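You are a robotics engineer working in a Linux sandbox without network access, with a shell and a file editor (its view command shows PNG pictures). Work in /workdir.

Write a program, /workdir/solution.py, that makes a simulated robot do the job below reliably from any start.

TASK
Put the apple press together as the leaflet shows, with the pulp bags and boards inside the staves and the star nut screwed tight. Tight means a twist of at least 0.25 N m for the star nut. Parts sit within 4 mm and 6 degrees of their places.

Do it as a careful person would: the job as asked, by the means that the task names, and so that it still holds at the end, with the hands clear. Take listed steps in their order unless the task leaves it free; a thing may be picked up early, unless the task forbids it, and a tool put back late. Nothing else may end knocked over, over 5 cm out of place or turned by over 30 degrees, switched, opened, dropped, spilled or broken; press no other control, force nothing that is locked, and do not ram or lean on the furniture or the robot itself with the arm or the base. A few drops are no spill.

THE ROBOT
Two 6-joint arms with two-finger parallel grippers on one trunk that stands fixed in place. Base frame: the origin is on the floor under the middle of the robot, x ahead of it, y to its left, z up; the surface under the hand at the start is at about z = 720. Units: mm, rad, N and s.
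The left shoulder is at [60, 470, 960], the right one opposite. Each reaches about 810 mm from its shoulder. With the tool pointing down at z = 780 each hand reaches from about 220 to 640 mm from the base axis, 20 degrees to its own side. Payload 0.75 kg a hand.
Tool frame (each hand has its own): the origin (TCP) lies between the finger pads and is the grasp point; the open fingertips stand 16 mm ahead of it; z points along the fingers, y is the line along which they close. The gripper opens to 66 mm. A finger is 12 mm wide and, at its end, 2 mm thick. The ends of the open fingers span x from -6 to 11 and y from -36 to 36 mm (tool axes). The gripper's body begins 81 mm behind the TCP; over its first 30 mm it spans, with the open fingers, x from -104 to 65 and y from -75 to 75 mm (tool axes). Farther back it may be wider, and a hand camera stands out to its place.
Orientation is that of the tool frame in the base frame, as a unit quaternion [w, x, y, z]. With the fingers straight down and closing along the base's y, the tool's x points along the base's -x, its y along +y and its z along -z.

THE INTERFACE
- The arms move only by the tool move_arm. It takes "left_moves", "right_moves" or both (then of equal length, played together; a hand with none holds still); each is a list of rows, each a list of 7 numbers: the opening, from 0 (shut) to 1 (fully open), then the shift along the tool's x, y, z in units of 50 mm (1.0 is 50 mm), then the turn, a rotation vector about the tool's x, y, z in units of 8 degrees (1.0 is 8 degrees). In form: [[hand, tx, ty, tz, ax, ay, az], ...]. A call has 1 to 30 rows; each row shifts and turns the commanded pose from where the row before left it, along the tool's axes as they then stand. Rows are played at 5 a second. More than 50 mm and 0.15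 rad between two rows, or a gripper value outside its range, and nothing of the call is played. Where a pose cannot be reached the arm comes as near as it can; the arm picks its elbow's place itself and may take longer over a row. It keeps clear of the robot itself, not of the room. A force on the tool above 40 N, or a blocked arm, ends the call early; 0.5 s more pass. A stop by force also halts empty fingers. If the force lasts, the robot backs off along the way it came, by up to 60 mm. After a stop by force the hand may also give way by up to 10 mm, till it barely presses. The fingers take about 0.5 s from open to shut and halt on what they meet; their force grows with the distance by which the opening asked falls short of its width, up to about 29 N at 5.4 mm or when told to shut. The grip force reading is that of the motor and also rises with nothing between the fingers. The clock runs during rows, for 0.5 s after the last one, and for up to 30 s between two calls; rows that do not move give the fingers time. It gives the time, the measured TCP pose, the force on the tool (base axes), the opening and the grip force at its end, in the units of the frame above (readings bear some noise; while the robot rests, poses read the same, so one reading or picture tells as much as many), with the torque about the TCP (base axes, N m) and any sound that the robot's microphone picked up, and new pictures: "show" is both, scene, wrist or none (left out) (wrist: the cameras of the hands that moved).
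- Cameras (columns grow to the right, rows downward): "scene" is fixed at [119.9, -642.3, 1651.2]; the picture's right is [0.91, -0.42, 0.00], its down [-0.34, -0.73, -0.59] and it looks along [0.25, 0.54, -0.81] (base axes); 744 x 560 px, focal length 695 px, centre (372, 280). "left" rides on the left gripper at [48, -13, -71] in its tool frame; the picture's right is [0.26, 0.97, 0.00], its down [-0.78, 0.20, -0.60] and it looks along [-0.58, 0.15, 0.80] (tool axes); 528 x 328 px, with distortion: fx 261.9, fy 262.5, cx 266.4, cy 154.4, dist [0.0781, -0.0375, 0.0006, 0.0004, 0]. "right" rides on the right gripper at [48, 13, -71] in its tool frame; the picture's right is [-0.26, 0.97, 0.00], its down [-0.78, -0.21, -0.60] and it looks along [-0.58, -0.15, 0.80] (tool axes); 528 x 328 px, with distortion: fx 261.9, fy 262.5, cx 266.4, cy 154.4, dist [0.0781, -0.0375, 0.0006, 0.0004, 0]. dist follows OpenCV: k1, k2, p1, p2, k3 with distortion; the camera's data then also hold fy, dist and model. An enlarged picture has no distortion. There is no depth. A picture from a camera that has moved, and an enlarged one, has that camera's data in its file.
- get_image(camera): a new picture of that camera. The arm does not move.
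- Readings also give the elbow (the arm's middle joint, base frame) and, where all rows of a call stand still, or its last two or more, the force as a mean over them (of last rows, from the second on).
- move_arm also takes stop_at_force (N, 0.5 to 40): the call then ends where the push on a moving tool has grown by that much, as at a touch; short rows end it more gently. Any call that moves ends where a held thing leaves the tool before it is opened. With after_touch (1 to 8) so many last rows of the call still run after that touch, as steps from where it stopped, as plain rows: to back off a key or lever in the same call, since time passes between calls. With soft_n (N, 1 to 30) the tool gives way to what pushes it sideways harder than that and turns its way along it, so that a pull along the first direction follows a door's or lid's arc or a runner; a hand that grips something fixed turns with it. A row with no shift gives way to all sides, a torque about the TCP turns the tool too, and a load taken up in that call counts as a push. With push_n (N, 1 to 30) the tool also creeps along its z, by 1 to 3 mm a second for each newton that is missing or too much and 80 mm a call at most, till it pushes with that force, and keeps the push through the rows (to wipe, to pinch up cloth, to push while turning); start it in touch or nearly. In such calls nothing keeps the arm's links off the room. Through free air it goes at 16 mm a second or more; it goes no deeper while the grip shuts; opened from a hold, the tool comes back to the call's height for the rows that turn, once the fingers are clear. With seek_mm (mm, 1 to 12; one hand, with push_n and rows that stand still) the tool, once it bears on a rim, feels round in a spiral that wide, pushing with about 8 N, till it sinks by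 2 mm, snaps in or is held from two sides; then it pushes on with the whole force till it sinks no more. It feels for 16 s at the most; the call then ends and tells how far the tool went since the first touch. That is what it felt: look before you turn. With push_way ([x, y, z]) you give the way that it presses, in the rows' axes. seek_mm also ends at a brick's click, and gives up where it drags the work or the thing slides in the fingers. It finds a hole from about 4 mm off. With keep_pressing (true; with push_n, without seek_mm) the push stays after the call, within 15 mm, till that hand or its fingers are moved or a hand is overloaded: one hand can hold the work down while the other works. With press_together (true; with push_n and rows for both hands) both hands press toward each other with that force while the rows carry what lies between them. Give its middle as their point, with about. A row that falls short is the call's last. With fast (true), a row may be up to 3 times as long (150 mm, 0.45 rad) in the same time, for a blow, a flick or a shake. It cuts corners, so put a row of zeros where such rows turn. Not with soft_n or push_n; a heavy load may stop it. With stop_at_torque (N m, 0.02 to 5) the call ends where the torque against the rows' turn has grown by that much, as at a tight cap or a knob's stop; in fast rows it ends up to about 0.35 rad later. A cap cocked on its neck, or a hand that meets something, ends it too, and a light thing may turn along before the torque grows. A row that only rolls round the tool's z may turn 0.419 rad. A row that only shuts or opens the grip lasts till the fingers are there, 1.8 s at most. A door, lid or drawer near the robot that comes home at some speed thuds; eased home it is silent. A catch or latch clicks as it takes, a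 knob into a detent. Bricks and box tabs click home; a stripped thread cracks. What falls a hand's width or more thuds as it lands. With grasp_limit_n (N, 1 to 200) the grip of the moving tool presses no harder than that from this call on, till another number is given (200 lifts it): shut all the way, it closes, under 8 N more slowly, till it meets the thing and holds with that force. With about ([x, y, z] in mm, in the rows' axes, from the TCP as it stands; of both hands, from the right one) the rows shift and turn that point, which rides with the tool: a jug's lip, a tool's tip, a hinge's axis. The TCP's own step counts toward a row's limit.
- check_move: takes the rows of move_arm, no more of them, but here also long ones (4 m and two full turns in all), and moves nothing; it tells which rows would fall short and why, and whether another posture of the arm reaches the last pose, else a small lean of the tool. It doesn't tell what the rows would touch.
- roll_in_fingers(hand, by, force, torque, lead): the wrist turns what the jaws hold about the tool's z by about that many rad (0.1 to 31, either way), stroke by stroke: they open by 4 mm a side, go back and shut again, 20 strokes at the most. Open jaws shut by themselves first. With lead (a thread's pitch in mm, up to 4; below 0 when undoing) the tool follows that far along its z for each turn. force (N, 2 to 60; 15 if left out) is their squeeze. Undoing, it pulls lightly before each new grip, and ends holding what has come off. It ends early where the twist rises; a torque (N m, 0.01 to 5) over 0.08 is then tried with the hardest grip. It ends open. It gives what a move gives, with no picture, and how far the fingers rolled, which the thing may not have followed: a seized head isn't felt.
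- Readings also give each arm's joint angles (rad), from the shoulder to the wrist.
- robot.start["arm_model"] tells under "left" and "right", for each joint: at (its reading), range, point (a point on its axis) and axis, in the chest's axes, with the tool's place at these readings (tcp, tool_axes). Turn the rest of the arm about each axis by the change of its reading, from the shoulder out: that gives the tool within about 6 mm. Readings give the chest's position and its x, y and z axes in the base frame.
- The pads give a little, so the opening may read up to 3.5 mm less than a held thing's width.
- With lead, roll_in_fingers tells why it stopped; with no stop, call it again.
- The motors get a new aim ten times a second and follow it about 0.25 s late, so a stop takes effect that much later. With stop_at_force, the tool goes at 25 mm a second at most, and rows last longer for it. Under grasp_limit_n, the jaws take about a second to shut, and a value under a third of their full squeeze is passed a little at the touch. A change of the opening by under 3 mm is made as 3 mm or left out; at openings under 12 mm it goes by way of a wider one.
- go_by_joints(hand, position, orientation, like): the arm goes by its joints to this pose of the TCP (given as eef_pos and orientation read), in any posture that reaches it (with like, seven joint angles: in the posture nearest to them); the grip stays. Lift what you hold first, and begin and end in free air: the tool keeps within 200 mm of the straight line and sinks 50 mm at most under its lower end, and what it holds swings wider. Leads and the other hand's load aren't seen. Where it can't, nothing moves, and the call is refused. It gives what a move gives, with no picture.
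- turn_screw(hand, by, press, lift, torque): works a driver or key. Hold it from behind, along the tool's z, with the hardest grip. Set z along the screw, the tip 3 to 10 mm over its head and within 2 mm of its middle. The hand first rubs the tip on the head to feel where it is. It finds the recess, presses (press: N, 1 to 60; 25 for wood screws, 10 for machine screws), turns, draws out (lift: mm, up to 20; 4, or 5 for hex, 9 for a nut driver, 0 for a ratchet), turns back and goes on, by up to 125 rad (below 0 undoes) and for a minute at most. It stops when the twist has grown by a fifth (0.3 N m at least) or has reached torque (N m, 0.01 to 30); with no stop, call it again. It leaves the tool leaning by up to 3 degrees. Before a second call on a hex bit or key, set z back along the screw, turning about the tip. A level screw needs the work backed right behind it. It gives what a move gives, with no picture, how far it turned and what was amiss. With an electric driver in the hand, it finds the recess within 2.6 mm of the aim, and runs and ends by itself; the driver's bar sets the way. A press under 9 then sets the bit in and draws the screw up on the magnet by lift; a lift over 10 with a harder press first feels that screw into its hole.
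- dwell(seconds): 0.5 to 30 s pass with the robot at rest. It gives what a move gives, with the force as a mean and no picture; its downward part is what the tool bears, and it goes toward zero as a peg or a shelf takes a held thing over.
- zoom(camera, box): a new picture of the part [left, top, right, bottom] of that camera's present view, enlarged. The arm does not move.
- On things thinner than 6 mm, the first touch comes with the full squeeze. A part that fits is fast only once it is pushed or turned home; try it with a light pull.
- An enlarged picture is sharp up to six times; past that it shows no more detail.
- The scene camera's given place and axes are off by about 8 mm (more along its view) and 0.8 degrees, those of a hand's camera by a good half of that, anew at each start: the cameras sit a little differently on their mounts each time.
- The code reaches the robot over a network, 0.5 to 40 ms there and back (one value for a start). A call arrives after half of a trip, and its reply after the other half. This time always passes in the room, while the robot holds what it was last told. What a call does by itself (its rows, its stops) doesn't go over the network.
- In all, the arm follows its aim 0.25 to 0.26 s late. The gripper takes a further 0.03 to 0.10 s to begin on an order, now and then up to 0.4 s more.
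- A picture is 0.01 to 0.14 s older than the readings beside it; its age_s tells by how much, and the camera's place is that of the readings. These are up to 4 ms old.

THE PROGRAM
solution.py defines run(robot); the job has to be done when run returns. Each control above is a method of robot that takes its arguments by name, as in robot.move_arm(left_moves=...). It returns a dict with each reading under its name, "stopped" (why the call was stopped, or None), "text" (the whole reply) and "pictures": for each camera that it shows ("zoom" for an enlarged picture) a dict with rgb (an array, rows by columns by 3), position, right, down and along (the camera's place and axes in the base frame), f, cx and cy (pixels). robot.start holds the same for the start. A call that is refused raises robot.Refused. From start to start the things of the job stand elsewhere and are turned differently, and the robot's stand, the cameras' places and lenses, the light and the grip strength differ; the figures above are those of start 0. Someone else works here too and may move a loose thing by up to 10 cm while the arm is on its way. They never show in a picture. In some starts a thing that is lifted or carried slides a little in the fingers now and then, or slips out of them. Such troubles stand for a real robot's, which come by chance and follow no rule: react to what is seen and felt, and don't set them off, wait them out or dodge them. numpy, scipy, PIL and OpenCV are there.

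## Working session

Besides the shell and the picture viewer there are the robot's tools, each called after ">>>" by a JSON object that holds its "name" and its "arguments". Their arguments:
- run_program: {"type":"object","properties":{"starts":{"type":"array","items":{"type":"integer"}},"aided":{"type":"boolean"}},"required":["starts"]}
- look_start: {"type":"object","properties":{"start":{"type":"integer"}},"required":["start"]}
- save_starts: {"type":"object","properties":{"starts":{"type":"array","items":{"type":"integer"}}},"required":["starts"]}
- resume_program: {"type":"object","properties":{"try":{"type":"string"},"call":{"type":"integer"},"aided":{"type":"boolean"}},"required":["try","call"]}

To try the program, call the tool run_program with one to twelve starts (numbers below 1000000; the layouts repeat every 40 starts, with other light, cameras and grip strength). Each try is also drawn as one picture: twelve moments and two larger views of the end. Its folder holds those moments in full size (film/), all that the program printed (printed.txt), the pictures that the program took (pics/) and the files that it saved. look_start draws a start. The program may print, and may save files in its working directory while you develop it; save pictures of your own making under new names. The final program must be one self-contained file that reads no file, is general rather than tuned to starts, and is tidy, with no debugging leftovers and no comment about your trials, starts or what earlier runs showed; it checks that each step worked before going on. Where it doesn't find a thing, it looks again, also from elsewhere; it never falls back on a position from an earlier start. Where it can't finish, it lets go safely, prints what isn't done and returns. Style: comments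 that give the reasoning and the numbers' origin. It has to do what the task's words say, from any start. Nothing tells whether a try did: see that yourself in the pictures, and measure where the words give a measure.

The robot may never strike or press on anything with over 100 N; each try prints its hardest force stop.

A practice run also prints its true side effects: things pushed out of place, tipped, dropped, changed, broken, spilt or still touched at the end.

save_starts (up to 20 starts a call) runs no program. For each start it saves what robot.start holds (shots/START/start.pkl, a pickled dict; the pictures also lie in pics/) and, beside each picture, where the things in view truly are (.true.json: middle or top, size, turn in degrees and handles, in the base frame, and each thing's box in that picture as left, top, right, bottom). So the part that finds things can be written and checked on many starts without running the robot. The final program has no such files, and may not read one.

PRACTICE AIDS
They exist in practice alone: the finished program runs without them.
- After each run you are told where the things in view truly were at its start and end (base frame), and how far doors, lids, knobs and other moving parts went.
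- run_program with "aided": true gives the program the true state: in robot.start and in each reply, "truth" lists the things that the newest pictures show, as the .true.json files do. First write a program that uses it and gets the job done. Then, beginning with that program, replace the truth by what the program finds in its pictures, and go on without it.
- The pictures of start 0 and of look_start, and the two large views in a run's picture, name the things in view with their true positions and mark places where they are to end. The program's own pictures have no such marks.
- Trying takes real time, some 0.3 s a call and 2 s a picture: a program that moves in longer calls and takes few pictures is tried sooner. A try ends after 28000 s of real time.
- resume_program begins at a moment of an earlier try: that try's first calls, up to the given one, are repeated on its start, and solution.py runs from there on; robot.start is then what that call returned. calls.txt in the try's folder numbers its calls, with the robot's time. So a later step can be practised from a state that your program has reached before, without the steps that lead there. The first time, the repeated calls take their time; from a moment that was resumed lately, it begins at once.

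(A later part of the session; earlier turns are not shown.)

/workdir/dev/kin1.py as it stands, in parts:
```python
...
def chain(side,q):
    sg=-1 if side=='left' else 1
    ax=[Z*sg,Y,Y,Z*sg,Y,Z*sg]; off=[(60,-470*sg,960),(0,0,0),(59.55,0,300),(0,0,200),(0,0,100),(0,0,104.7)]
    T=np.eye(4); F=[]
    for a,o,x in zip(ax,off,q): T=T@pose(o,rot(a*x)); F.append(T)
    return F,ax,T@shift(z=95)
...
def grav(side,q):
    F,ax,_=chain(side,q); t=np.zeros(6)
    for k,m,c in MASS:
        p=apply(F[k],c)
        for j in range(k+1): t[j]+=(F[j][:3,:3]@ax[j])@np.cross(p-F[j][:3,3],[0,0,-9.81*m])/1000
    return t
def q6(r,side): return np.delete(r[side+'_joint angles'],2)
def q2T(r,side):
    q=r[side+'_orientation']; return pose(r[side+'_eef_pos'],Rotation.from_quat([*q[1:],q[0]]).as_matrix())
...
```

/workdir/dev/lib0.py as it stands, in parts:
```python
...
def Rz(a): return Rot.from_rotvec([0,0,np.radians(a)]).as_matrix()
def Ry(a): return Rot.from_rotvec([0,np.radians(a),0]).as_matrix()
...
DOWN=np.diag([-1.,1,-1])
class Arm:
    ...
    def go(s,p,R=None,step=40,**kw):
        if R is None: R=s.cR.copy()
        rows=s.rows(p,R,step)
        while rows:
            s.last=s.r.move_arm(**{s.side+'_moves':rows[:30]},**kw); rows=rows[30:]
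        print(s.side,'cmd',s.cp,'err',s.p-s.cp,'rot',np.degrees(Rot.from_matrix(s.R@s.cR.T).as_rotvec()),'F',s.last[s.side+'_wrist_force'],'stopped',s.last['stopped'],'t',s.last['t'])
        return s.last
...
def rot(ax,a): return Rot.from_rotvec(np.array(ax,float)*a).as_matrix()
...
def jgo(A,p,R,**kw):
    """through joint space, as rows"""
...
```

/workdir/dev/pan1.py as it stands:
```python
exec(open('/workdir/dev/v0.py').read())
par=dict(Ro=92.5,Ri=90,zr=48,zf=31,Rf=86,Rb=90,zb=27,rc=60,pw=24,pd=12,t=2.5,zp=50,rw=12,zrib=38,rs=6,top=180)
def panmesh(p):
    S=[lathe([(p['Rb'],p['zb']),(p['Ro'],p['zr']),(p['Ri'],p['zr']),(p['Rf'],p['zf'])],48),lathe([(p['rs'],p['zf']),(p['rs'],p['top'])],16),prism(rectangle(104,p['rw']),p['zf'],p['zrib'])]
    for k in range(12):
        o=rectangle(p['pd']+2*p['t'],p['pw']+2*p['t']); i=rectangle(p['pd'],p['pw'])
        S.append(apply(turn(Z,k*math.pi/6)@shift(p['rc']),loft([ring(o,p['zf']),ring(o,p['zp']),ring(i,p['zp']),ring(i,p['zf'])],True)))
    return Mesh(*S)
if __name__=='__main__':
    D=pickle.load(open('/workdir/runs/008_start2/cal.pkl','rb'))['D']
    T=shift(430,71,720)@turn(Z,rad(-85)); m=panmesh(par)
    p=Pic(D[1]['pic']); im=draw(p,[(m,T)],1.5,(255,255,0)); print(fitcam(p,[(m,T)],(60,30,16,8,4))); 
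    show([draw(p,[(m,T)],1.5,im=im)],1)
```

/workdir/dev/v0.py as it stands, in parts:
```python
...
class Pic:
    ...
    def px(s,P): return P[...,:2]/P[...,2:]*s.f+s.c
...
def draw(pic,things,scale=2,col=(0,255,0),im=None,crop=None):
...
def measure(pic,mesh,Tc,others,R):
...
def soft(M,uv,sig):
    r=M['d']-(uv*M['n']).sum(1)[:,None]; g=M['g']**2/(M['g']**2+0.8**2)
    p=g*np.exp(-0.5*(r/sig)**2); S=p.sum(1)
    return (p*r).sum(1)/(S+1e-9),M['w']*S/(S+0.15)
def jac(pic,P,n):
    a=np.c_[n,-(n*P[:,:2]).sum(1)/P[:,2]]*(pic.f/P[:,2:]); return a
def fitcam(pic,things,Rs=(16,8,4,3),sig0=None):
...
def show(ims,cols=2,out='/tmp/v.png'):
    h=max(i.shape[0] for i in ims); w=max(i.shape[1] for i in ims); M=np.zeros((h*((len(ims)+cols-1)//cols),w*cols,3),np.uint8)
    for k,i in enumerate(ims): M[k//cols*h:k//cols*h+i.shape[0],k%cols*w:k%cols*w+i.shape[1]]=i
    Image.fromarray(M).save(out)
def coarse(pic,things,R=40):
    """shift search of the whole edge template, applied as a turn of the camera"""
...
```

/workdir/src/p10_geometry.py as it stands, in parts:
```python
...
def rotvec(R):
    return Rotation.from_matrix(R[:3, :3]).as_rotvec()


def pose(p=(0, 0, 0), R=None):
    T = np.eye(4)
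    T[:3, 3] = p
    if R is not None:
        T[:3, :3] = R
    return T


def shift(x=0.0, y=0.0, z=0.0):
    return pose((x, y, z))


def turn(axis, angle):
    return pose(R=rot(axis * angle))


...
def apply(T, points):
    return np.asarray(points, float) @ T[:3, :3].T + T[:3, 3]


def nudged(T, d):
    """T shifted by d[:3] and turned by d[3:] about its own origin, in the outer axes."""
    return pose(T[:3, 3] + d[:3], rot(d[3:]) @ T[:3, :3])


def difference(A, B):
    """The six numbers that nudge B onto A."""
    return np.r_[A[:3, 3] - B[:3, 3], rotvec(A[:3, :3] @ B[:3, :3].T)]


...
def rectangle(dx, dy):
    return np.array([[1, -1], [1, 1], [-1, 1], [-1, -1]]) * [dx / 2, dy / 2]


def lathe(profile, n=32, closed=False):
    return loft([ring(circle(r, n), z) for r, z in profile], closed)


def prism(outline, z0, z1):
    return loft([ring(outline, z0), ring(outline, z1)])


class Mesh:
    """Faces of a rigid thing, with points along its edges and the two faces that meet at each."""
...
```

View /tmp/v.png

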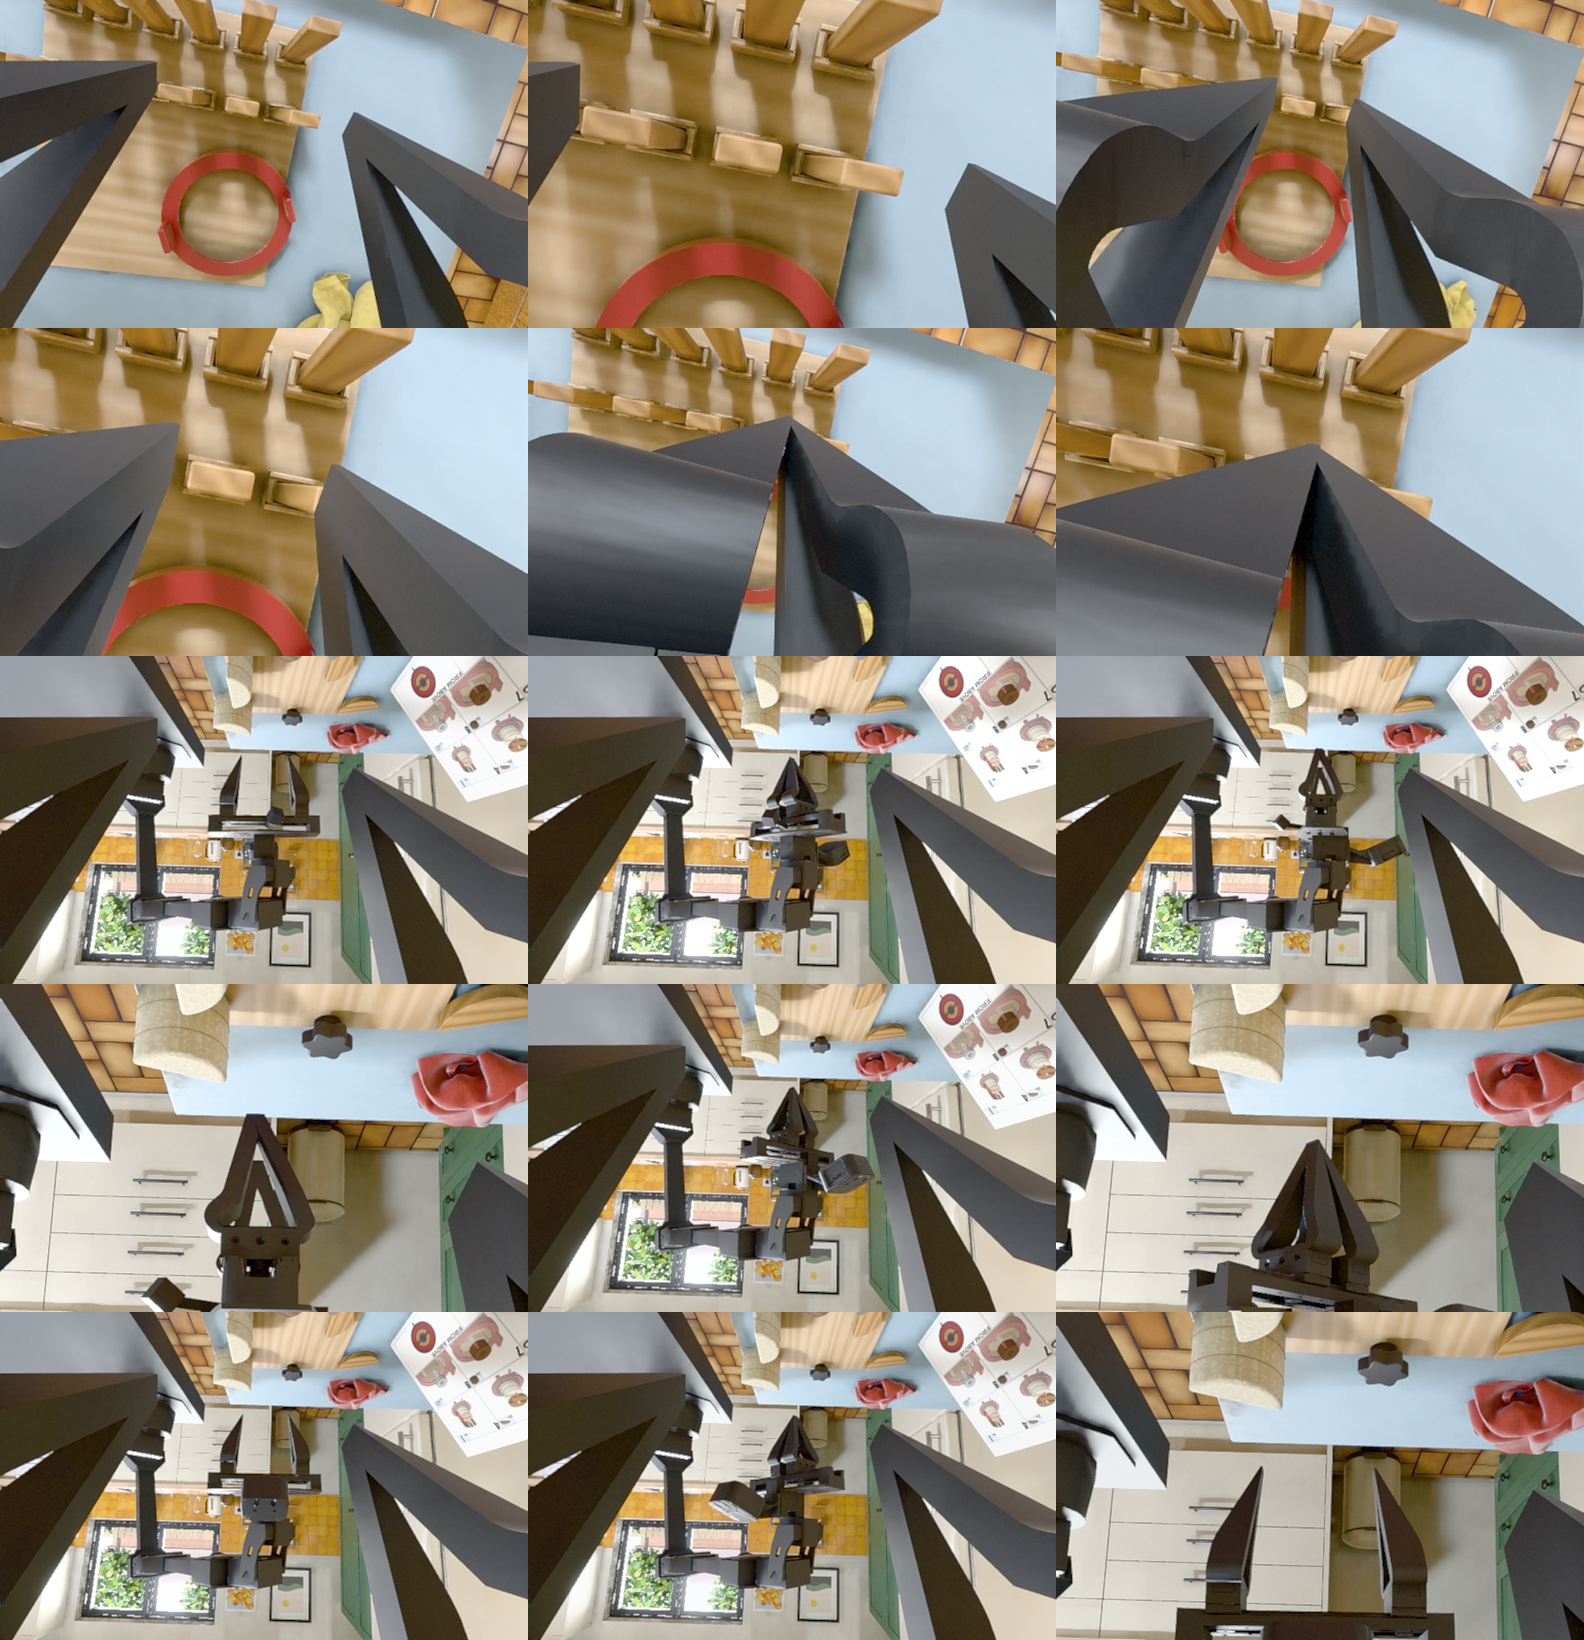

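```bash
cd /workdir && cat dev/lib0.py > solution.py; cat >> solution.py <<'EOF'
def run(robot):
    L,A=Arm(robot,'left'),Arm(robot,'right')
    jgo(L,np.array([330,470,1050.]),DOWN)
    A.grip=0
    d=np.array([np.cos(np.radians(40)),np.sin(np.radians(40)),0]); ax=np.array([453,-40,0.])
    R=Rz(40)@Ry(-15)@DOWN
    A.go(ax-d*125+[0,0,960],R); A.go(ax-d*125+[0,0,772],R,step=20)
    for i in range(6):
        r=A.go(A.cp+d*8,R,stop_at_force=20)
        print([t['centre'] for t in robot.get_image(camera='scene')['truth'] if 'pan' in t['name']])
        if r['stopped']: print(r['text']); break
    A.go(A.cp-d*20,R); A.go(A.cp+[0,0,150],R)
EOF
```

```text
(no output)
```

>>> {"name": "run_program", "arguments": {"starts": [0], "aided": true}}

```text
start 0: the program ran to its end; ended at 14 s after 15 calls; force stops 0; side effects: none; picture: runs/010_start0/film.png
truly, at the start (base frame, mm): apple press pan middle [442.0, -40.0, 810.0], turned -90.0 degrees; oak stave middle [329.0, 339.0, 789.0], turned -88.0 degrees; oak stave middle [330.0, 295.0, 789.0], turned -88.0 degrees; oak stave middle [332.0, 251.0, 789.0], turned -88.0 degrees; oak stave middle [334.0, 207.0, 789.0], turned -88.0 degrees; oak stave middle [335.0, 163.0, 789.0], turned -88.0 degrees; oak stave middle [337.0, 119.0, 789.0], turned -88.0 degrees; oak stave middle [391.0, 341.0, 789.0], turned -88.0 degrees; oak stave middle [392.0, 297.0, 789.0], turned -88.0 degrees; oak stave middle [394.0, 253.0, 789.0], turned -88.0 degrees; oak stave middle [396.0, 209.0, 789.0], turned -88.0 degrees; oak stave middle [397.0, 165.0, 789.0], turned -88.0 degrees; oak stave middle [399.0, 121.0, 789.0], turned -88.0 degrees; basket hoop middle [513.0, 311.0, 751.0], turned 115.0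 degrees; pulp bag middle [328.0, -243.0, 771.0], turned -90.0 degrees; half-round pressing board middle [521.0, -243.0, 737.0], turned -90.0 degrees
truly, at the end (base frame, mm): apple press pan middle [442.0, -40.0, 810.0], turned -90.0 degrees; oak stave middle [329.0, 339.0, 789.0], turned -88.0 degrees; oak stave middle [330.0, 295.0, 789.0], turned -88.0 degrees; oak stave middle [332.0, 251.0, 789.0], turned -88.0 degrees; oak stave middle [334.0, 207.0, 789.0], turned -88.0 degrees; oak stave middle [335.0, 163.0, 789.0], turned -88.0 degrees; oak stave middle [337.0, 119.0, 789.0], turned -88.0 degrees; oak stave middle [391.0, 341.0, 789.0], turned -88.0 degrees; oak stave middle [392.0, 297.0, 789.0], turned -88.0 degrees; oak stave middle [394.0, 253.0, 789.0], turned -88.0 degrees; oak stave middle [396.0, 209.0, 789.0], turned -88.0 degrees; oak stave middle [397.0, 165.0, 789.0], turned -88.0 degrees; oak stave middle [399.0, 121.0, 789.0], turned -88.0 degrees; basket hoop middle [513.0, 311.0, 751.0], turned 115.0 degrees; pulp bag middle [328.0, -243.0, 771.0], turned -90.0 degrees; half-round pressing board middle [521.0, -243.0, 737.0], turned -90.0 degrees
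right cmd [ 357.24 -120.35  960.  ] err [ 0.86 -0.05  5.2 ] rot [ 0.23 -0.45 -0.11] F [0.8, 1.2, 2.0] stopped None t 4.7
right cmd [ 357.24 -120.35  772.  ] err [1.56 2.15 4.6 ] rot [ 0.27 -0.32  0.12] F [0.4, 0.5, 2.0] stopped None t 7.2
right cmd [ 363.37 -115.21  772.  ] err [-1.07 -0.99  1.7 ] rot [ 0.12 -0.25  0.12] F [-3.5, -4.5, 0.8] stopped None t 8.0
[[442.0, -40.0, 810.0]]
right cmd [ 369.5  -110.06  772.  ] err [-0.2  -1.04  2.4 ] rot [-0.03 -0.18  0.11] F [-3.7, -4.1, 1.4] stopped None t 8.9
[[442.0, -40.0, 810.0]]
right cmd [ 375.63 -104.92  772.  ] err [-0.83 -1.18  1.4 ] rot [-0.03 -0.18  0.11] F [-3.6, -4.2, 0.9] stopped None t 9.8
[[442.0, -40.0, 810.0]]
right cmd [381.76 -99.78 772.  ] err [-2.96 -2.42  2.2 ] rot [-0.39  0.19 -0.05] F [-9.1, -8.7, 6.8] stopped None t 10.6
[[442.0, -40.0, 810.0]]
right cmd [387.89 -94.64 772.  ] err [-9.09 -7.36  2.1 ] rot [-1.2   0.89 -0.47] F [0.6, 1.5, 5.2] stopped stopped in row 1 (right hand): the force on the tool changed by as much as was asked; the commanded pose now lies on the row's line, as far along as the tool got t 11.9
[[442.0, -40.0, 810.0]]
t: 11.9
left_eef_pos: [330.4, 468.8, 1045.3]
left_orientation: [-0.007, 0.0, 1.0, -0.005]
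left_wrist_force: [0.2, 0.3, 0.2]
left_wrist_torque: [-0.06, -0.12, 0.04]
left_width: 66.0
left_finger_force: 0.0
left_joint angles: [-0.003, -0.281, 0.0, 1.918, 0.01, 1.52, -0.005]
left_elbow: [34.0, 470.2, 1265.0]
right_eef_pos: [378.8, -102.0, 774.1]
right_orientation: [0.112, -0.336, 0.934, 0.037]
right_wrist_force: [0.6, 1.5, 5.2]
right_wrist_torque: [-0.12, 0.1, -0.04]
right_width: 0.0
right_finger_force: 22.6
right_joint angles: [0.878, 0.611, 0.0, 1.705, -0.087, 0.599, 0.253]
right_elbow: [200.8, -300.1, 1172.0]
right joints allow a turn about the tool's z of: [2.793, -3.316]
chest position: [-0.1, -0.0, 959.9]
chest axes: [[1.0, 0.0, 0.0002], [0.0, 1.0, 0.0001], [-0.0002, -0.0001, 1.0]]
stopped in row 1 (right hand): the force on the tool changed by as much as was asked; the commanded pose now lies on the row's line, as far along as the tool got
right cmd [ 372.57 -107.49  772.  ] err [-8.27 -9.11 -4.1 ] rot [-1.72  1.32 -0.53] F [3.5, 3.7, -3.5] stopped None t 12.6
right cmd [ 372.57 -107.49  922.  ] err [-6.77 -7.81 -8.7 ] rot [-1.96  1.37 -0.7 ] F [0.3, 0.5, -3.0] stopped None t 13.9
```

```bash
cd /workdir
cat > dev/servo.py <<'EOF'
exec(open('/workdir/dev/kin1.py').read().split("if __name__")[0])
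ns={}; exec(open('/workdir/dev/lib0.py').read(),ns)
def jacobian(side,q):
    F,ax,T=chain(side,q); J=np.zeros((6,6))
    for j in range(6): a=F[j][:3,:3]@ax[j]; J[:,j]=np.r_[np.cross(a,T[:3,3]-F[j][:3,3]),a]
    return J,T
for run in ['009_start0','008_start2','008_start15']:
  P=pickle.load(open(f'/workdir/runs/{run}/cal.pkl','rb'))
  for side in ['left','right']:
    S=[]; last=None; dd=[]
    for d in P['D']:
        if d['side']!=side or d.get('what')=='hand' or d.get('what')=='fingers': continue
        r=d['read']; q=q6(r,side); J,T=jacobian(side,q); J2=J.copy(); J2[:3]/=1000
        tau=J2.T@np.r_[r[side+'_wrist_force'],r[side+'_wrist_torque']]
        S.append((q,pose(*d['cmd']),tau,grav(side,q),J,T)); dd.append(difference(q2T(r,side),T))
    T0=q2T(P['start'],side)
    def dq(x):
        C=nudged(T0,x)@inv(T0); return np.array([np.linalg.solve(s[4],difference(C@s[1],s[5])) for s in S])
    tau=np.array([s[2] for s in S]); g=np.array([s[3] for s in S])
    def fit(x):
        e=dq(x); co=[]; res=[]
        for j in range(6):
            A=np.c_[tau[:,j],g[:,j]] if j in(1,2,3,4) else tau[:,j:j+1]
            c=np.linalg.lstsq(A,e[:,j],rcond=None)[0]; co.append(c); res.append(e[:,j]-A@c)
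        return co,np.array(res)
    r=least_squares(lambda x:fit(x)[1].ravel(),np.zeros(6),x_scale=[5]*3+[.01]*3,loss='soft_l1',f_scale=0.002); co,res=fit(r.x)
    print(run,side,r.x[:3],np.degrees(r.x[3:]),'mrad/Nm',[np.round(c*1000,2) for c in co],'res',res.std(1)*1000,'\n  tau max',np.percentile(abs(tau),85,axis=0),'dq lo/hi',np.percentile(dq(r.x),[10,90],axis=0).T.round(4).ravel()*1000,'\n  pose-fk',np.mean(dd,0)*[1,1,1,57,57,57],np.std(dd,0)*[1,1,1,57,57,57])
EOF
python3 dev/servo.py
```

```text
009_start0 left [-0.07  0.47  7.03] [-0.82 -0.18 -0.03] mrad/Nm [array([0.15]), array([21.49, -3.  ]), array([-4.01, -0.54]), array([  0.57, -16.48]), array([ 2.39, -4.84]), array([35.66])] res [2.37 9.87 3.21 4.44 3.62 4.72] 
  tau max [0.77 0.92 2.39 0.16 1.97 0.05] dq lo/hi [ -2.2   2.8 -34.5  -2.9 -14.5   7.5  -5.1   8.9  -7.2   6.5  -5.6   6. ] 
  pose-fk [-0.03 -0.03 -0.01 -0.03 -0.01  0.04] [0.25 0.27 0.4  0.05 0.1  0.06]
009_start0 right [0.34 1.   4.58] [ 0.41 -0.59 -0.01] mrad/Nm [array([-0.33]), array([ 3.68, -1.32]), array([-4.29, -1.53]), array([ -6.32, -15.12]), array([  1.95, -19.12]), array([-19.45])] res [ 2.9  11.6   4.99  3.47  4.31  4.96] 
  tau max [0.49 0.7  2.03 0.17 1.43 0.04] dq lo/hi [ -3.5   4.4 -24.2   1.9 -18.7   4.2  -8.3   3.9  -9.2   6.   -6.    7. ] 
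  pose-fk [-0.   -0.02 -0.04  0.02 -0.02 -0.06] [0.23 0.22 0.3  0.07 0.06 0.07]
008_start2 left [-0.29  0.93  3.4 ] [-0.37 -0.27 -0.15] mrad/Nm [array([1.41]), array([ 9.81, -2.04]), array([-3.84,  0.52]), array([-15.77,  -2.96]), array([  1.19, -17.19]), array([9.93])] res [ 2.8  11.72  7.89  4.27  6.22  4.56] 
  tau max [0.82 1.48 2.82 0.21 2.39 0.04] dq lo/hi [ -4.    2.9 -34.5   1.8 -12.5  13.5  -5.4   7.1 -11.    5.1  -8.8   3.2] 
  pose-fk [ 0.09 -0.01 -0.08  0.   -0.01  0.04] [0.27 0.24 0.26 0.06 0.06 0.06]
008_start2 right [0.93 0.74 4.24] [-0.57 -0.58 -0.04] mrad/Nm [array([-2.76]), array([19.72, -1.99]), array([-6.45, -3.82]), array([ 0.76, -2.76]), array([ 4.39, 23.01]), array([-14.8])] res [2.2  8.43 7.98 3.45 7.21 3.35] 
  tau max [0.46 1.53 2.94 0.12 2.41 0.04] dq lo/hi [ -3.2   3.5 -29.5  15.2 -45.1   4.3  -4.1   5.2  -6.7  19.3  -2.8   3.8] 
  pose-fk [ 0.01  0.02 -0.13  0.01 -0.02 -0.05] [0.31 0.34 0.38 0.08 0.07 0.05]
008_start15 left [ 2.12 -1.69 -9.04] [ 0.8   0.41 -0.07] mrad/Nm [array([3.03]), array([9.93, 1.92]), array([-4.22, -0.61]), array([-17.6 ,   9.95]), array([  1.68, -44.03]), array([120.84])] res [ 3.17 13.93  6.82  3.63  5.4   3.86] 
  tau max [0.35 1.09 2.76 0.15 2.3  0.02] dq lo/hi [ -4.8   2.   -5.2  33.5 -17.6  12.8  -7.    4.8 -15.    2.6  -5.9   3.9] 
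  pose-fk [-0.04 -0.06 -0.2  -0.01 -0.01  0.05] [0.3  0.25 0.34 0.07 0.07 0.05]
008_start15 right [ 2.69  4.01 -5.79] [-0.54  0.07 -0.17] mrad/Nm [array([0.34]), array([9.15, 1.78]), array([-4.19, -3.54]), array([ -9.49, -17.95]), array([  1.88, -37.04]), array([-23.45])] res [ 3.09 13.27 10.03  3.18  7.48  3.32] 
  tau max [0.72 1.13 2.52 0.22 2.08 0.04] dq lo/hi [ -4.    4.1  -2.1  34.1 -31.7   0.4  -5.7   4.7 -14.6   5.8  -4.8   3.7] 
  pose-fk [-0.06  0.06 -0.1   0.    0.   -0.04] [0.25 0.27 0.38 0.08 0.08 0.07]
```

```bash
cd /workdir && cat > dev/cal9.py <<'EOF'
exec(open('/workdir/dev/kin1.py').read().split("if __name__")[0])
exec(open('/workdir/dev/pan1.py').read().split("if __name__")[0])
par=dict(Ro=92.5,Ri=92.0,zr=45.8,zf=30,Rf=85.7,Rb=88.2,zb=24,rc=62,pw=22.8,pd=10.6,t=3.6,zp=48.5,rw=12.1,zrib=36.2,rs=6.1,top=180)
def qq(r,side): c=2*np.pi/4096; return np.round(q6(r,side)/c)*c
MOUNT={s:pose(*(lambda a:(a[0],a[1]))((lambda n:n['camtool'](s))((lambda n:(exec(open('/workdir/dev/lib0.py').read(),n),n)[1])({})))) for s in('left','right')}
def camera(side,q,x): return chain(side,q+x[:6])[2]@MOUNT[side]@pose(x[6:9],rot(x[9:12]))
if __name__=='__main__':
  m=panmesh(par); P=shift(453,-40,720)@turn(Z,rad(-90))
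  D=pickle.load(open('/workdir/runs/009_start0/cal.pkl','rb'))['D']; CAL={}
  for side in ['left','right']:
    S=[]
    for d in D:
        if d['side']==side and d['what']=='pan':
            p=Pic(d['pic']); coarse(p,[(m,P)],100); fitcam(p,[(m,P)],(12,8)); coarse(p,[(m,P)],20); sc=fitcam(p,[(m,P)],(8,5,3)); S.append((qq(d['read'],side),p.T,sc))
    print([round(s[2],2) for s in S])
    def resid(x):
        out=[]
        for q,T,_ in S:
            E=inv(P)@T@inv(camera(side,q,x))@P@shift(z=50); out.append(np.r_[E[:3,3]-[0,0,50],rotvec(E)*57.3])
        return np.array(out)
    pr=np.r_[[0.02,0.02,0.02,0.06,0.04,0.06],[4]*3,[0.01]*3]
    r=least_squares(lambda x:np.r_[(resid(x*pr)/[0.5,0.5,0.5,0.15,0.15,0.15]).ravel(),x],np.zeros(12),loss='cauchy'); x=r.x*pr
    print(np.degrees(x[:6]),x[6:9],np.degrees(x[9:]),np.abs(resid(x)).mean(0)); CAL[side]=x
  pickle.dump(CAL,open('/workdir/dev/cal9.pkl','wb'))
EOF
python3 dev/cal9.py
cat > dev/shape.py <<'EOF'
exec(open('/workdir/dev/cal9.py').read().split("if __name__")[0])
CAL=pickle.load(open('/workdir/dev/cal9.pkl','rb')); D=pickle.load(open('/workdir/runs/009_start0/cal.pkl','rb'))['D']
def pics_of(what):
    out=[]
    for d in D:
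        if d['what']==what:
            p=Pic(d['pic']); p.d=d; p.T=camera(d['side'],qq(d['read'],d['side']),CAL[d['side']]); p.T0=p.T.copy(); out.append(p)
    return out
def fitshape(pics,build,par,free,Rs=(24,16,10,6,4,3),cam=(0.6,0.002),prior=5.):
    for R in Rs:
        m=build(par); dP=[]
        for f in free:
            for e in (1e-2,-1e-2):
                m2=build({**par,f:par[f]+e})
                if len(m2.points)==len(m.points): break
            dP.append((m2.points-m.points)/e if len(m2.points)==len(m.points) else 0*m.points)
        dP=np.array(dP); nf=len(free); Ms=[measure(p,m,inv(p.T),[],R) for p in pics]; x=np.zeros(nf); Pc=np.diag([cam[0]**-2]*3+[cam[1]**-2]*3)
        for sig in np.geomspace(R/2,max(R/6,0.8),6):
            H=np.eye(nf)/prior**2; b=-x/prior**2; keep=[]; sc=[]
            for p,M in zip(pics,Ms):
                Tc=inv(p.T); P=apply(Tc,m.points[M['k']]+np.tensordot(x,dP[:,M['k']],1)); r,w=soft(M,p.px(P),sig); a=jac(p,P,M['n']); sc.append(w.sum()/M['w'].sum()); w=w/sig**2*0.2
                Jc=np.c_[a,np.cross(P,a)]; Jp=np.einsum('ni,fni->nf',a@Tc[:3,:3],dP[:,M['k']]); E=inv(p.T)@p.T0
                Hc=np.linalg.inv(Jc.T@(Jc*w[:,None])+Pc); B=Jc.T@(Jp*w[:,None]); bc=Jc.T@(w*r)-Pc@np.r_[E[:3,3],rotvec(E)]
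                H+=Jp.T@(Jp*w[:,None])-B.T@Hc@B; b+=Jp.T@(w*r)-B.T@Hc@bc; keep.append((Hc,B,bc))
            d=np.linalg.solve(H,b); x+=d
            for p,(Hc,B,bc) in zip(pics,keep): e=Hc@(bc-B@d); p.T=p.T@inv(pose(e[:3],rot(e[3:])))
        for f,v in zip(free,x): par[f]+=v
    print({k:round(float(v),2) for k,v in par.items()},np.round(sc,2))
def placed(p,*S,spacing=2.): T=shift(p['x'],p['y'],p['z'])@turn(Z,rad(p.get('yaw',0))); return Mesh(*[apply(T,s) for s in S],spacing=spacing)
def dee(r,d,n=20,cut=0):
    a=np.linspace(math.asin((d+cut)/r),math.pi-math.asin((d+cut)/r),n); o=r*np.c_[np.cos(a),np.sin(a)]
    return np.r_[[[o[0,0],d]],o,[[o[-1,0],d]]] if cut else o
def star(r0,r1,n=36,r2=0): a=np.arange(n)*2*math.pi/n; return ((r0+r1*np.cos(6*a)+r2*np.cos(12*a))*[np.cos(a),np.sin(a)]).T
ringm=lambda p:placed(p,lathe([(p['r'],0),(p['r'],p['h']),(p['rc'],p['h']),(p['ri'],p['h']-p['c']),(p['ri'],0)],32,True))
deem=lambda p:placed(p,prism(dee(p['r'],p['d']),0,p['h']))
nutm=lambda p:placed(p,prism(star(p['r0'],p['r1'],36,p['r2']),p['h0'],p['h']),lathe([(p['rh'],0),(p['rh'],p['h0'])],24))
def hoopm(p): return placed(p,lathe([(p['r'],0),(p['r'],p['h']),(p['ri'],p['h']),(p['ri'],p['h2']),(p['rs'],p['h2']),(p['rs'],0)],48,True),*[apply(shift(s*p['rl']),prism(rectangle(p['lt'],p['lw']),p['h'],p['top'])) for s in(1,-1)])
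J=dict(block=(ringm,dict(x=414,y=-178,z=729,r=25,h=30,rc=8,ri=6.5,c=1.5),'x y r h rc ri c'),
 washer=(ringm,dict(x=294,y=-139,z=720,r=18,h=14,rc=8,ri=6.5,c=1.5),'x y r h rc ri c'),
 nut=(nutm,dict(x=444,y=-422,z=729,yaw=0,r0=22,r1=3,r2=0,h0=12,h=28,rh=12),'x y yaw r0 r1 r2 h0 h rh'),
 bag=(deem,dict(x=299,y=-243,z=729,yaw=-90,r=50,d=8.5,h=85),'x y z yaw r d h'),
 board=(deem,dict(x=490.5,y=-243,z=729,yaw=-90,r=52.5,d=8.5,h=16),'x y z yaw r d h'),
 hoop=(hoopm,dict(x=513,y=311,z=729,yaw=115,r=72.5,h=20,ri=55,h2=16,rs=69,rl=64,lt=8,lw=24,top=45),'x y z yaw r h ri h2 rl lt lw top'))
if __name__=='__main__':
  ims=[]
  for w,(b,p,fr) in J.items():
    pics=pics_of(w); print(w)
    if w in('block','washer','nut'):
        O=[];Dr=[]
        best=None
        for dx in np.arange(-12,13,6):
          for dy in np.arange(-12,13,6):
            for yaw in ((0,20,40) if w=='nut' else (0,)):
              pp={**p,'x':p['x']+dx,'y':p['y']+dy,'yaw':yaw}; m=b(pp); sc=0
              for pc in pics[::2]: M=measure(pc,m,inv(pc.T),[],16); sc+=soft(M,pc.px(apply(inv(pc.T),m.points[M['k']])),8)[1].sum()
              if best is None or sc>best[0]: best=(sc,pp)
        p=best[1]
    fitshape(pics,b,p,fr.split()[:3],(24,16)); fitshape(pics,b,p,fr.split()); m=b(p)
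    ims+=[draw(pics[k],[(m,np.eye(4))],1)[:,40:490] for k in (0,2,4,6)]
  show(ims,4)
EOF
time python3 dev/shape.py
```

```text
[np.float64(0.69), np.float64(0.66), np.float64(0.67), np.float64(0.68), np.float64(0.68), np.float64(0.69), np.float64(0.67), np.float64(0.72), np.float64(0.73), np.float64(0.69)]
[-0.49  0.04 -0.08  0.59  1.04 -0.13] [4.42 3.4  3.8 ] [0.48 0.36 0.17] [0.46 0.53 0.37 0.14 0.07 0.08]
[np.float64(0.68), np.float64(0.68), np.float64(0.73), np.float64(0.71), np.float64(0.69), np.float64(0.73), np.float64(0.69), np.float64(0.72), np.float64(0.68), np.float64(0.68)]
[-0.15  0.3  -0.17 -0.53  0.74  0.71] [-1.06 -1.15 -7.2 ] [ 0.06 -0.47 -0.18] [0.81 0.35 0.69 0.07 0.09 0.06]Traceback (most recent call last):
  File "/workdir/dev/shape.py", line 1, in <module>
    exec(open('/workdir/dev/cal9.py').read().split("if __name__")[0])
    ~~~~^^^^^^^^^^^^^^^^^^^^^^^^^^^^^^^^^^^^^^^^^^^^^^^^^^^^^^^^^^^^^
  File "<string>", line 1
    exec(open('/workdir/dev/kin1.py').read().split("
                                                   ^
SyntaxError: unterminated string literal (detected at line 1)

real	0m0.027s
user	0m0.022s
sys	0m0.004s
```

View /tmp/v.png

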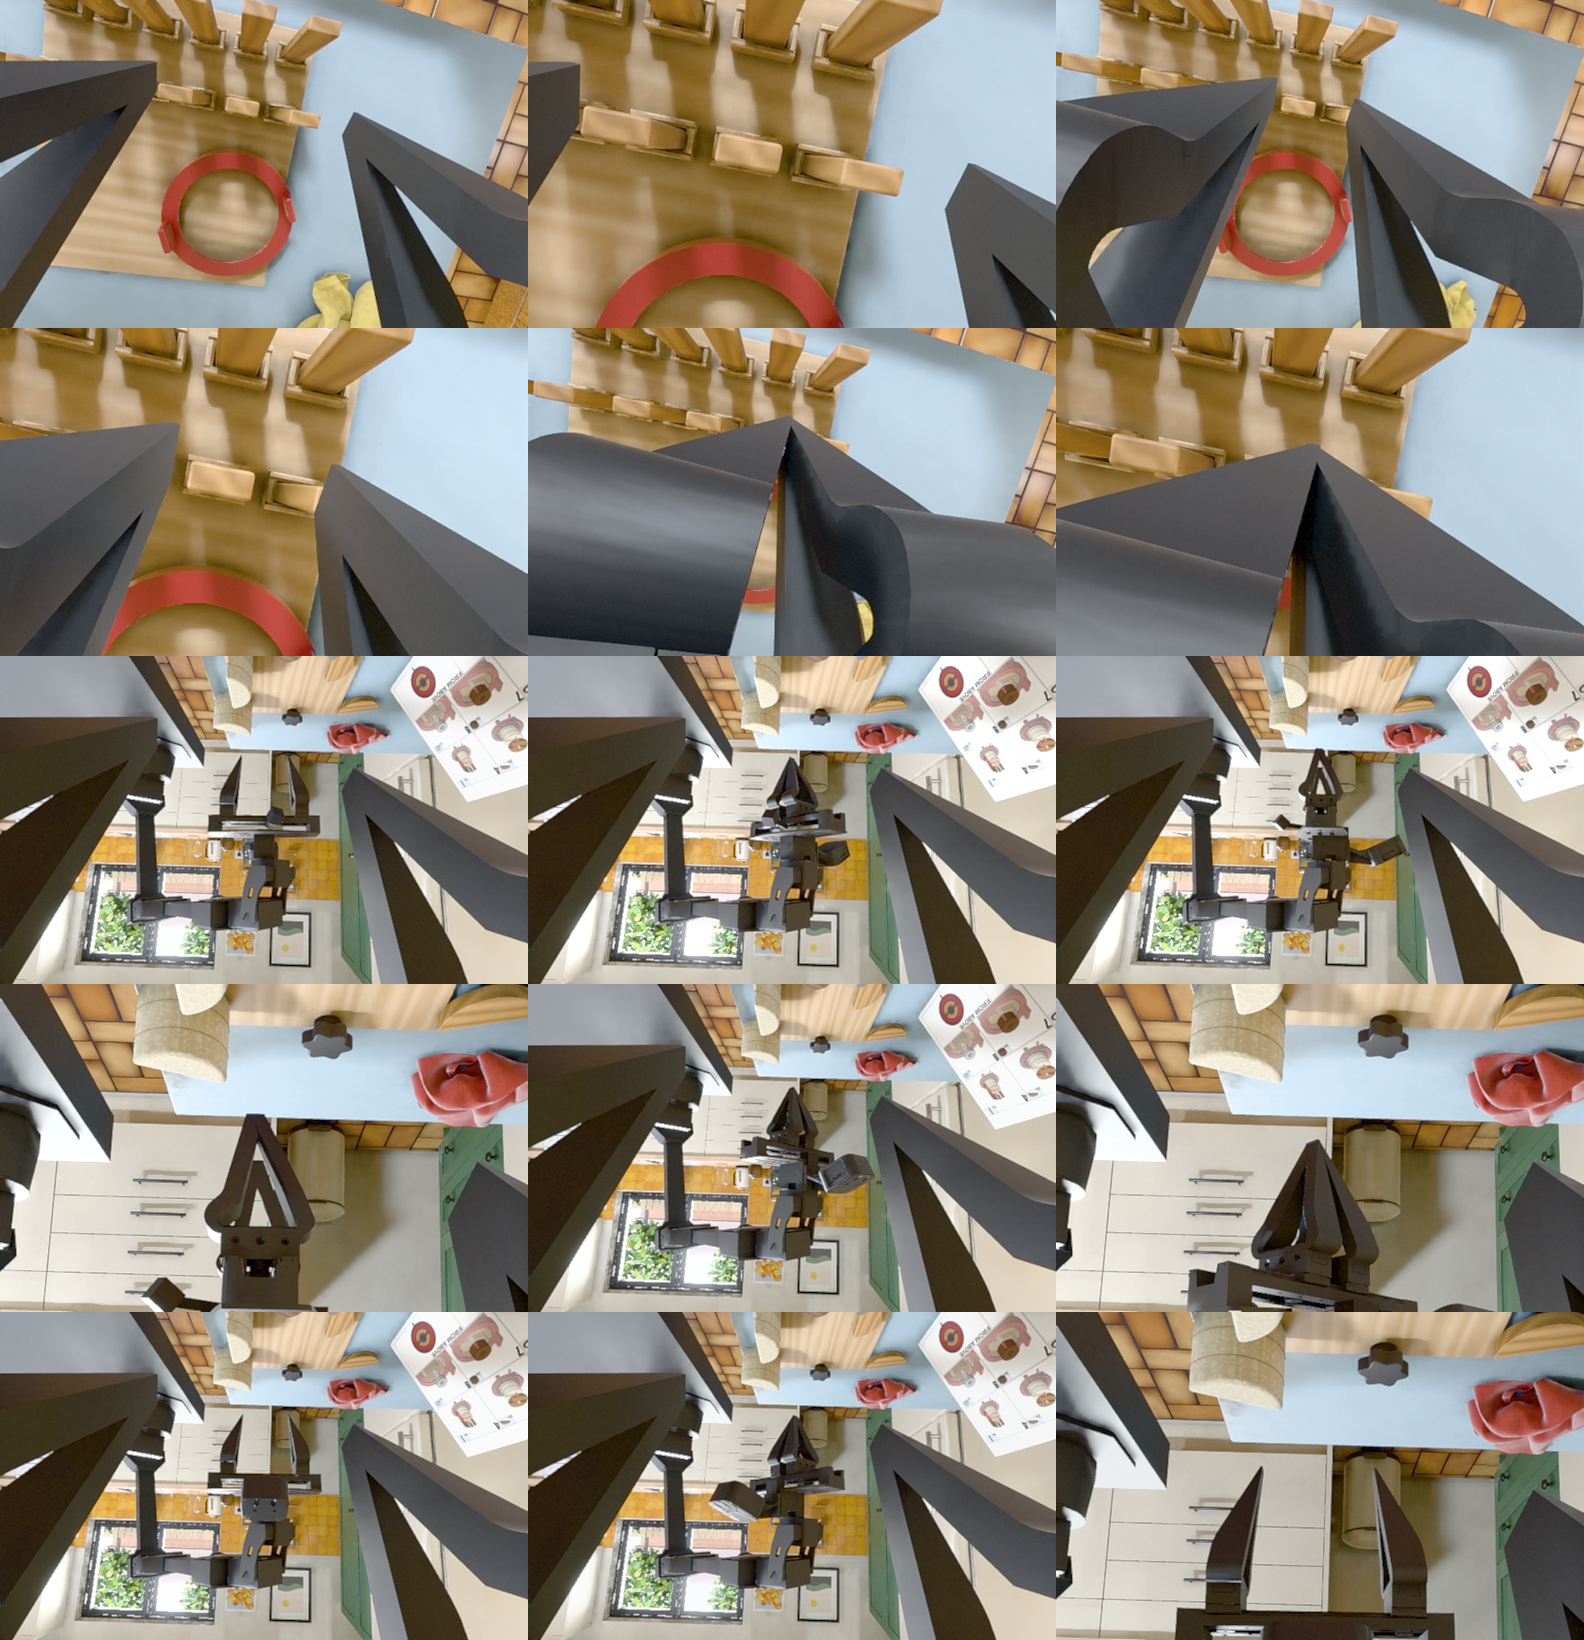

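```bash
cd /workdir && sed -i 's/\.split("if __name__")\[0\]/.rsplit("\\nif __name__",1)[0]/' dev/*.py && time python3 dev/shape.py
```

```text
block
{'x': 413.84, 'y': -196.17, 'z': 729.0, 'r': 28.12, 'h': 30.0, 'rc': 8.0, 'ri': 6.5, 'c': 1.5, 'yaw': 0.0} [0.84 0.84 0.83 0.83 0.84 0.83 0.85]
{'x': 413.8, 'y': -195.95, 'z': 729.0, 'r': 28.39, 'h': 28.16, 'rc': 6.74, 'ri': 7.25, 'c': 1.35, 'yaw': 0.0} [0.74 0.73 0.78 0.7  0.74 0.79 0.76]
washer
{'x': 296.3, 'y': -150.32, 'z': 720.0, 'r': 21.25, 'h': 14.0, 'rc': 8.0, 'ri': 6.5, 'c': 1.5, 'yaw': 0.0} [0.84 0.79 0.79 0.83 0.85 0.64 0.87]
{'x': 296.42, 'y': -149.93, 'z': 720.0, 'r': 21.38, 'h': 11.72, 'rc': 6.3, 'ri': 7.2, 'c': 0.56, 'yaw': 0.0} [0.71 0.66 0.66 0.72 0.78 0.55 0.8 ]
nut
{'x': 442.05, 'y': -436.33, 'z': 729.0, 'yaw': -7.28, 'r0': 22.0, 'r1': 3.0, 'r2': 0.0, 'h0': 12.0, 'h': 28.0, 'rh': 12.0} [0.73 0.69 0.71 0.68 0.6  0.64 0.75]
{'x': 442.24, 'y': -436.66, 'z': 729.0, 'yaw': -6.36, 'r0': 24.7, 'r1': 3.76, 'r2': 0.02, 'h0': 13.81, 'h': 27.61, 'rh': 10.23} [0.8  0.74 0.75 0.73 0.8  0.75 0.81]
bag
{'x': 298.59, 'y': -242.29, 'z': 725.5, 'yaw': -90.0, 'r': 50.0, 'd': 8.5, 'h': 85.0} [0.79 0.72 0.76 0.75 0.85 0.87 0.86]
{'x': 297.74, 'y': -242.27, 'z': 728.43, 'yaw': -90.01, 'r': 50.28, 'd': 10.05, 'h': 83.63} [0.67 0.64 0.72 0.67 0.67 0.67 0.69]
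board
{'x': 491.01, 'y': -244.69, 'z': 727.49, 'yaw': -90.0, 'r': 52.5, 'd': 8.5, 'h': 16.0} [0.89 0.89 0.86 0.85 0.84 0.84 0.88]
{'x': 490.92, 'y': -244.55, 'z': 728.05, 'yaw': -89.78, 'r': 52.45, 'd': 7.95, 'h': 14.85} [0.83 0.81 0.8  0.78 0.74 0.74 0.77]
hoop
{'x': 511.09, 'y': 311.31, 'z': 732.41, 'yaw': 115.0, 'r': 72.5, 'h': 20.0, 'ri': 55.0, 'h2': 16.0, 'rs': 69.0, 'rl': 64.0, 'lt': 8.0, 'lw': 24.0, 'top': 45.0} [0.85 0.83 0.82 0.82 0.82 0.82 0.85]
{'x': 511.07, 'y': 311.78, 'z': 729.93, 'yaw': 115.41, 'r': 73.44, 'h': 19.61, 'ri': 55.62, 'h2': 17.74, 'rs': 69.0, 'rl': 66.92, 'lt': 6.84, 'lw': 25.79, 'top': 42.23} [0.82 0.74 0.74 0.73 0.74 0.75 0.81]
real	0m8.921s
user	0m10.102s
sys	0m0.100s
```

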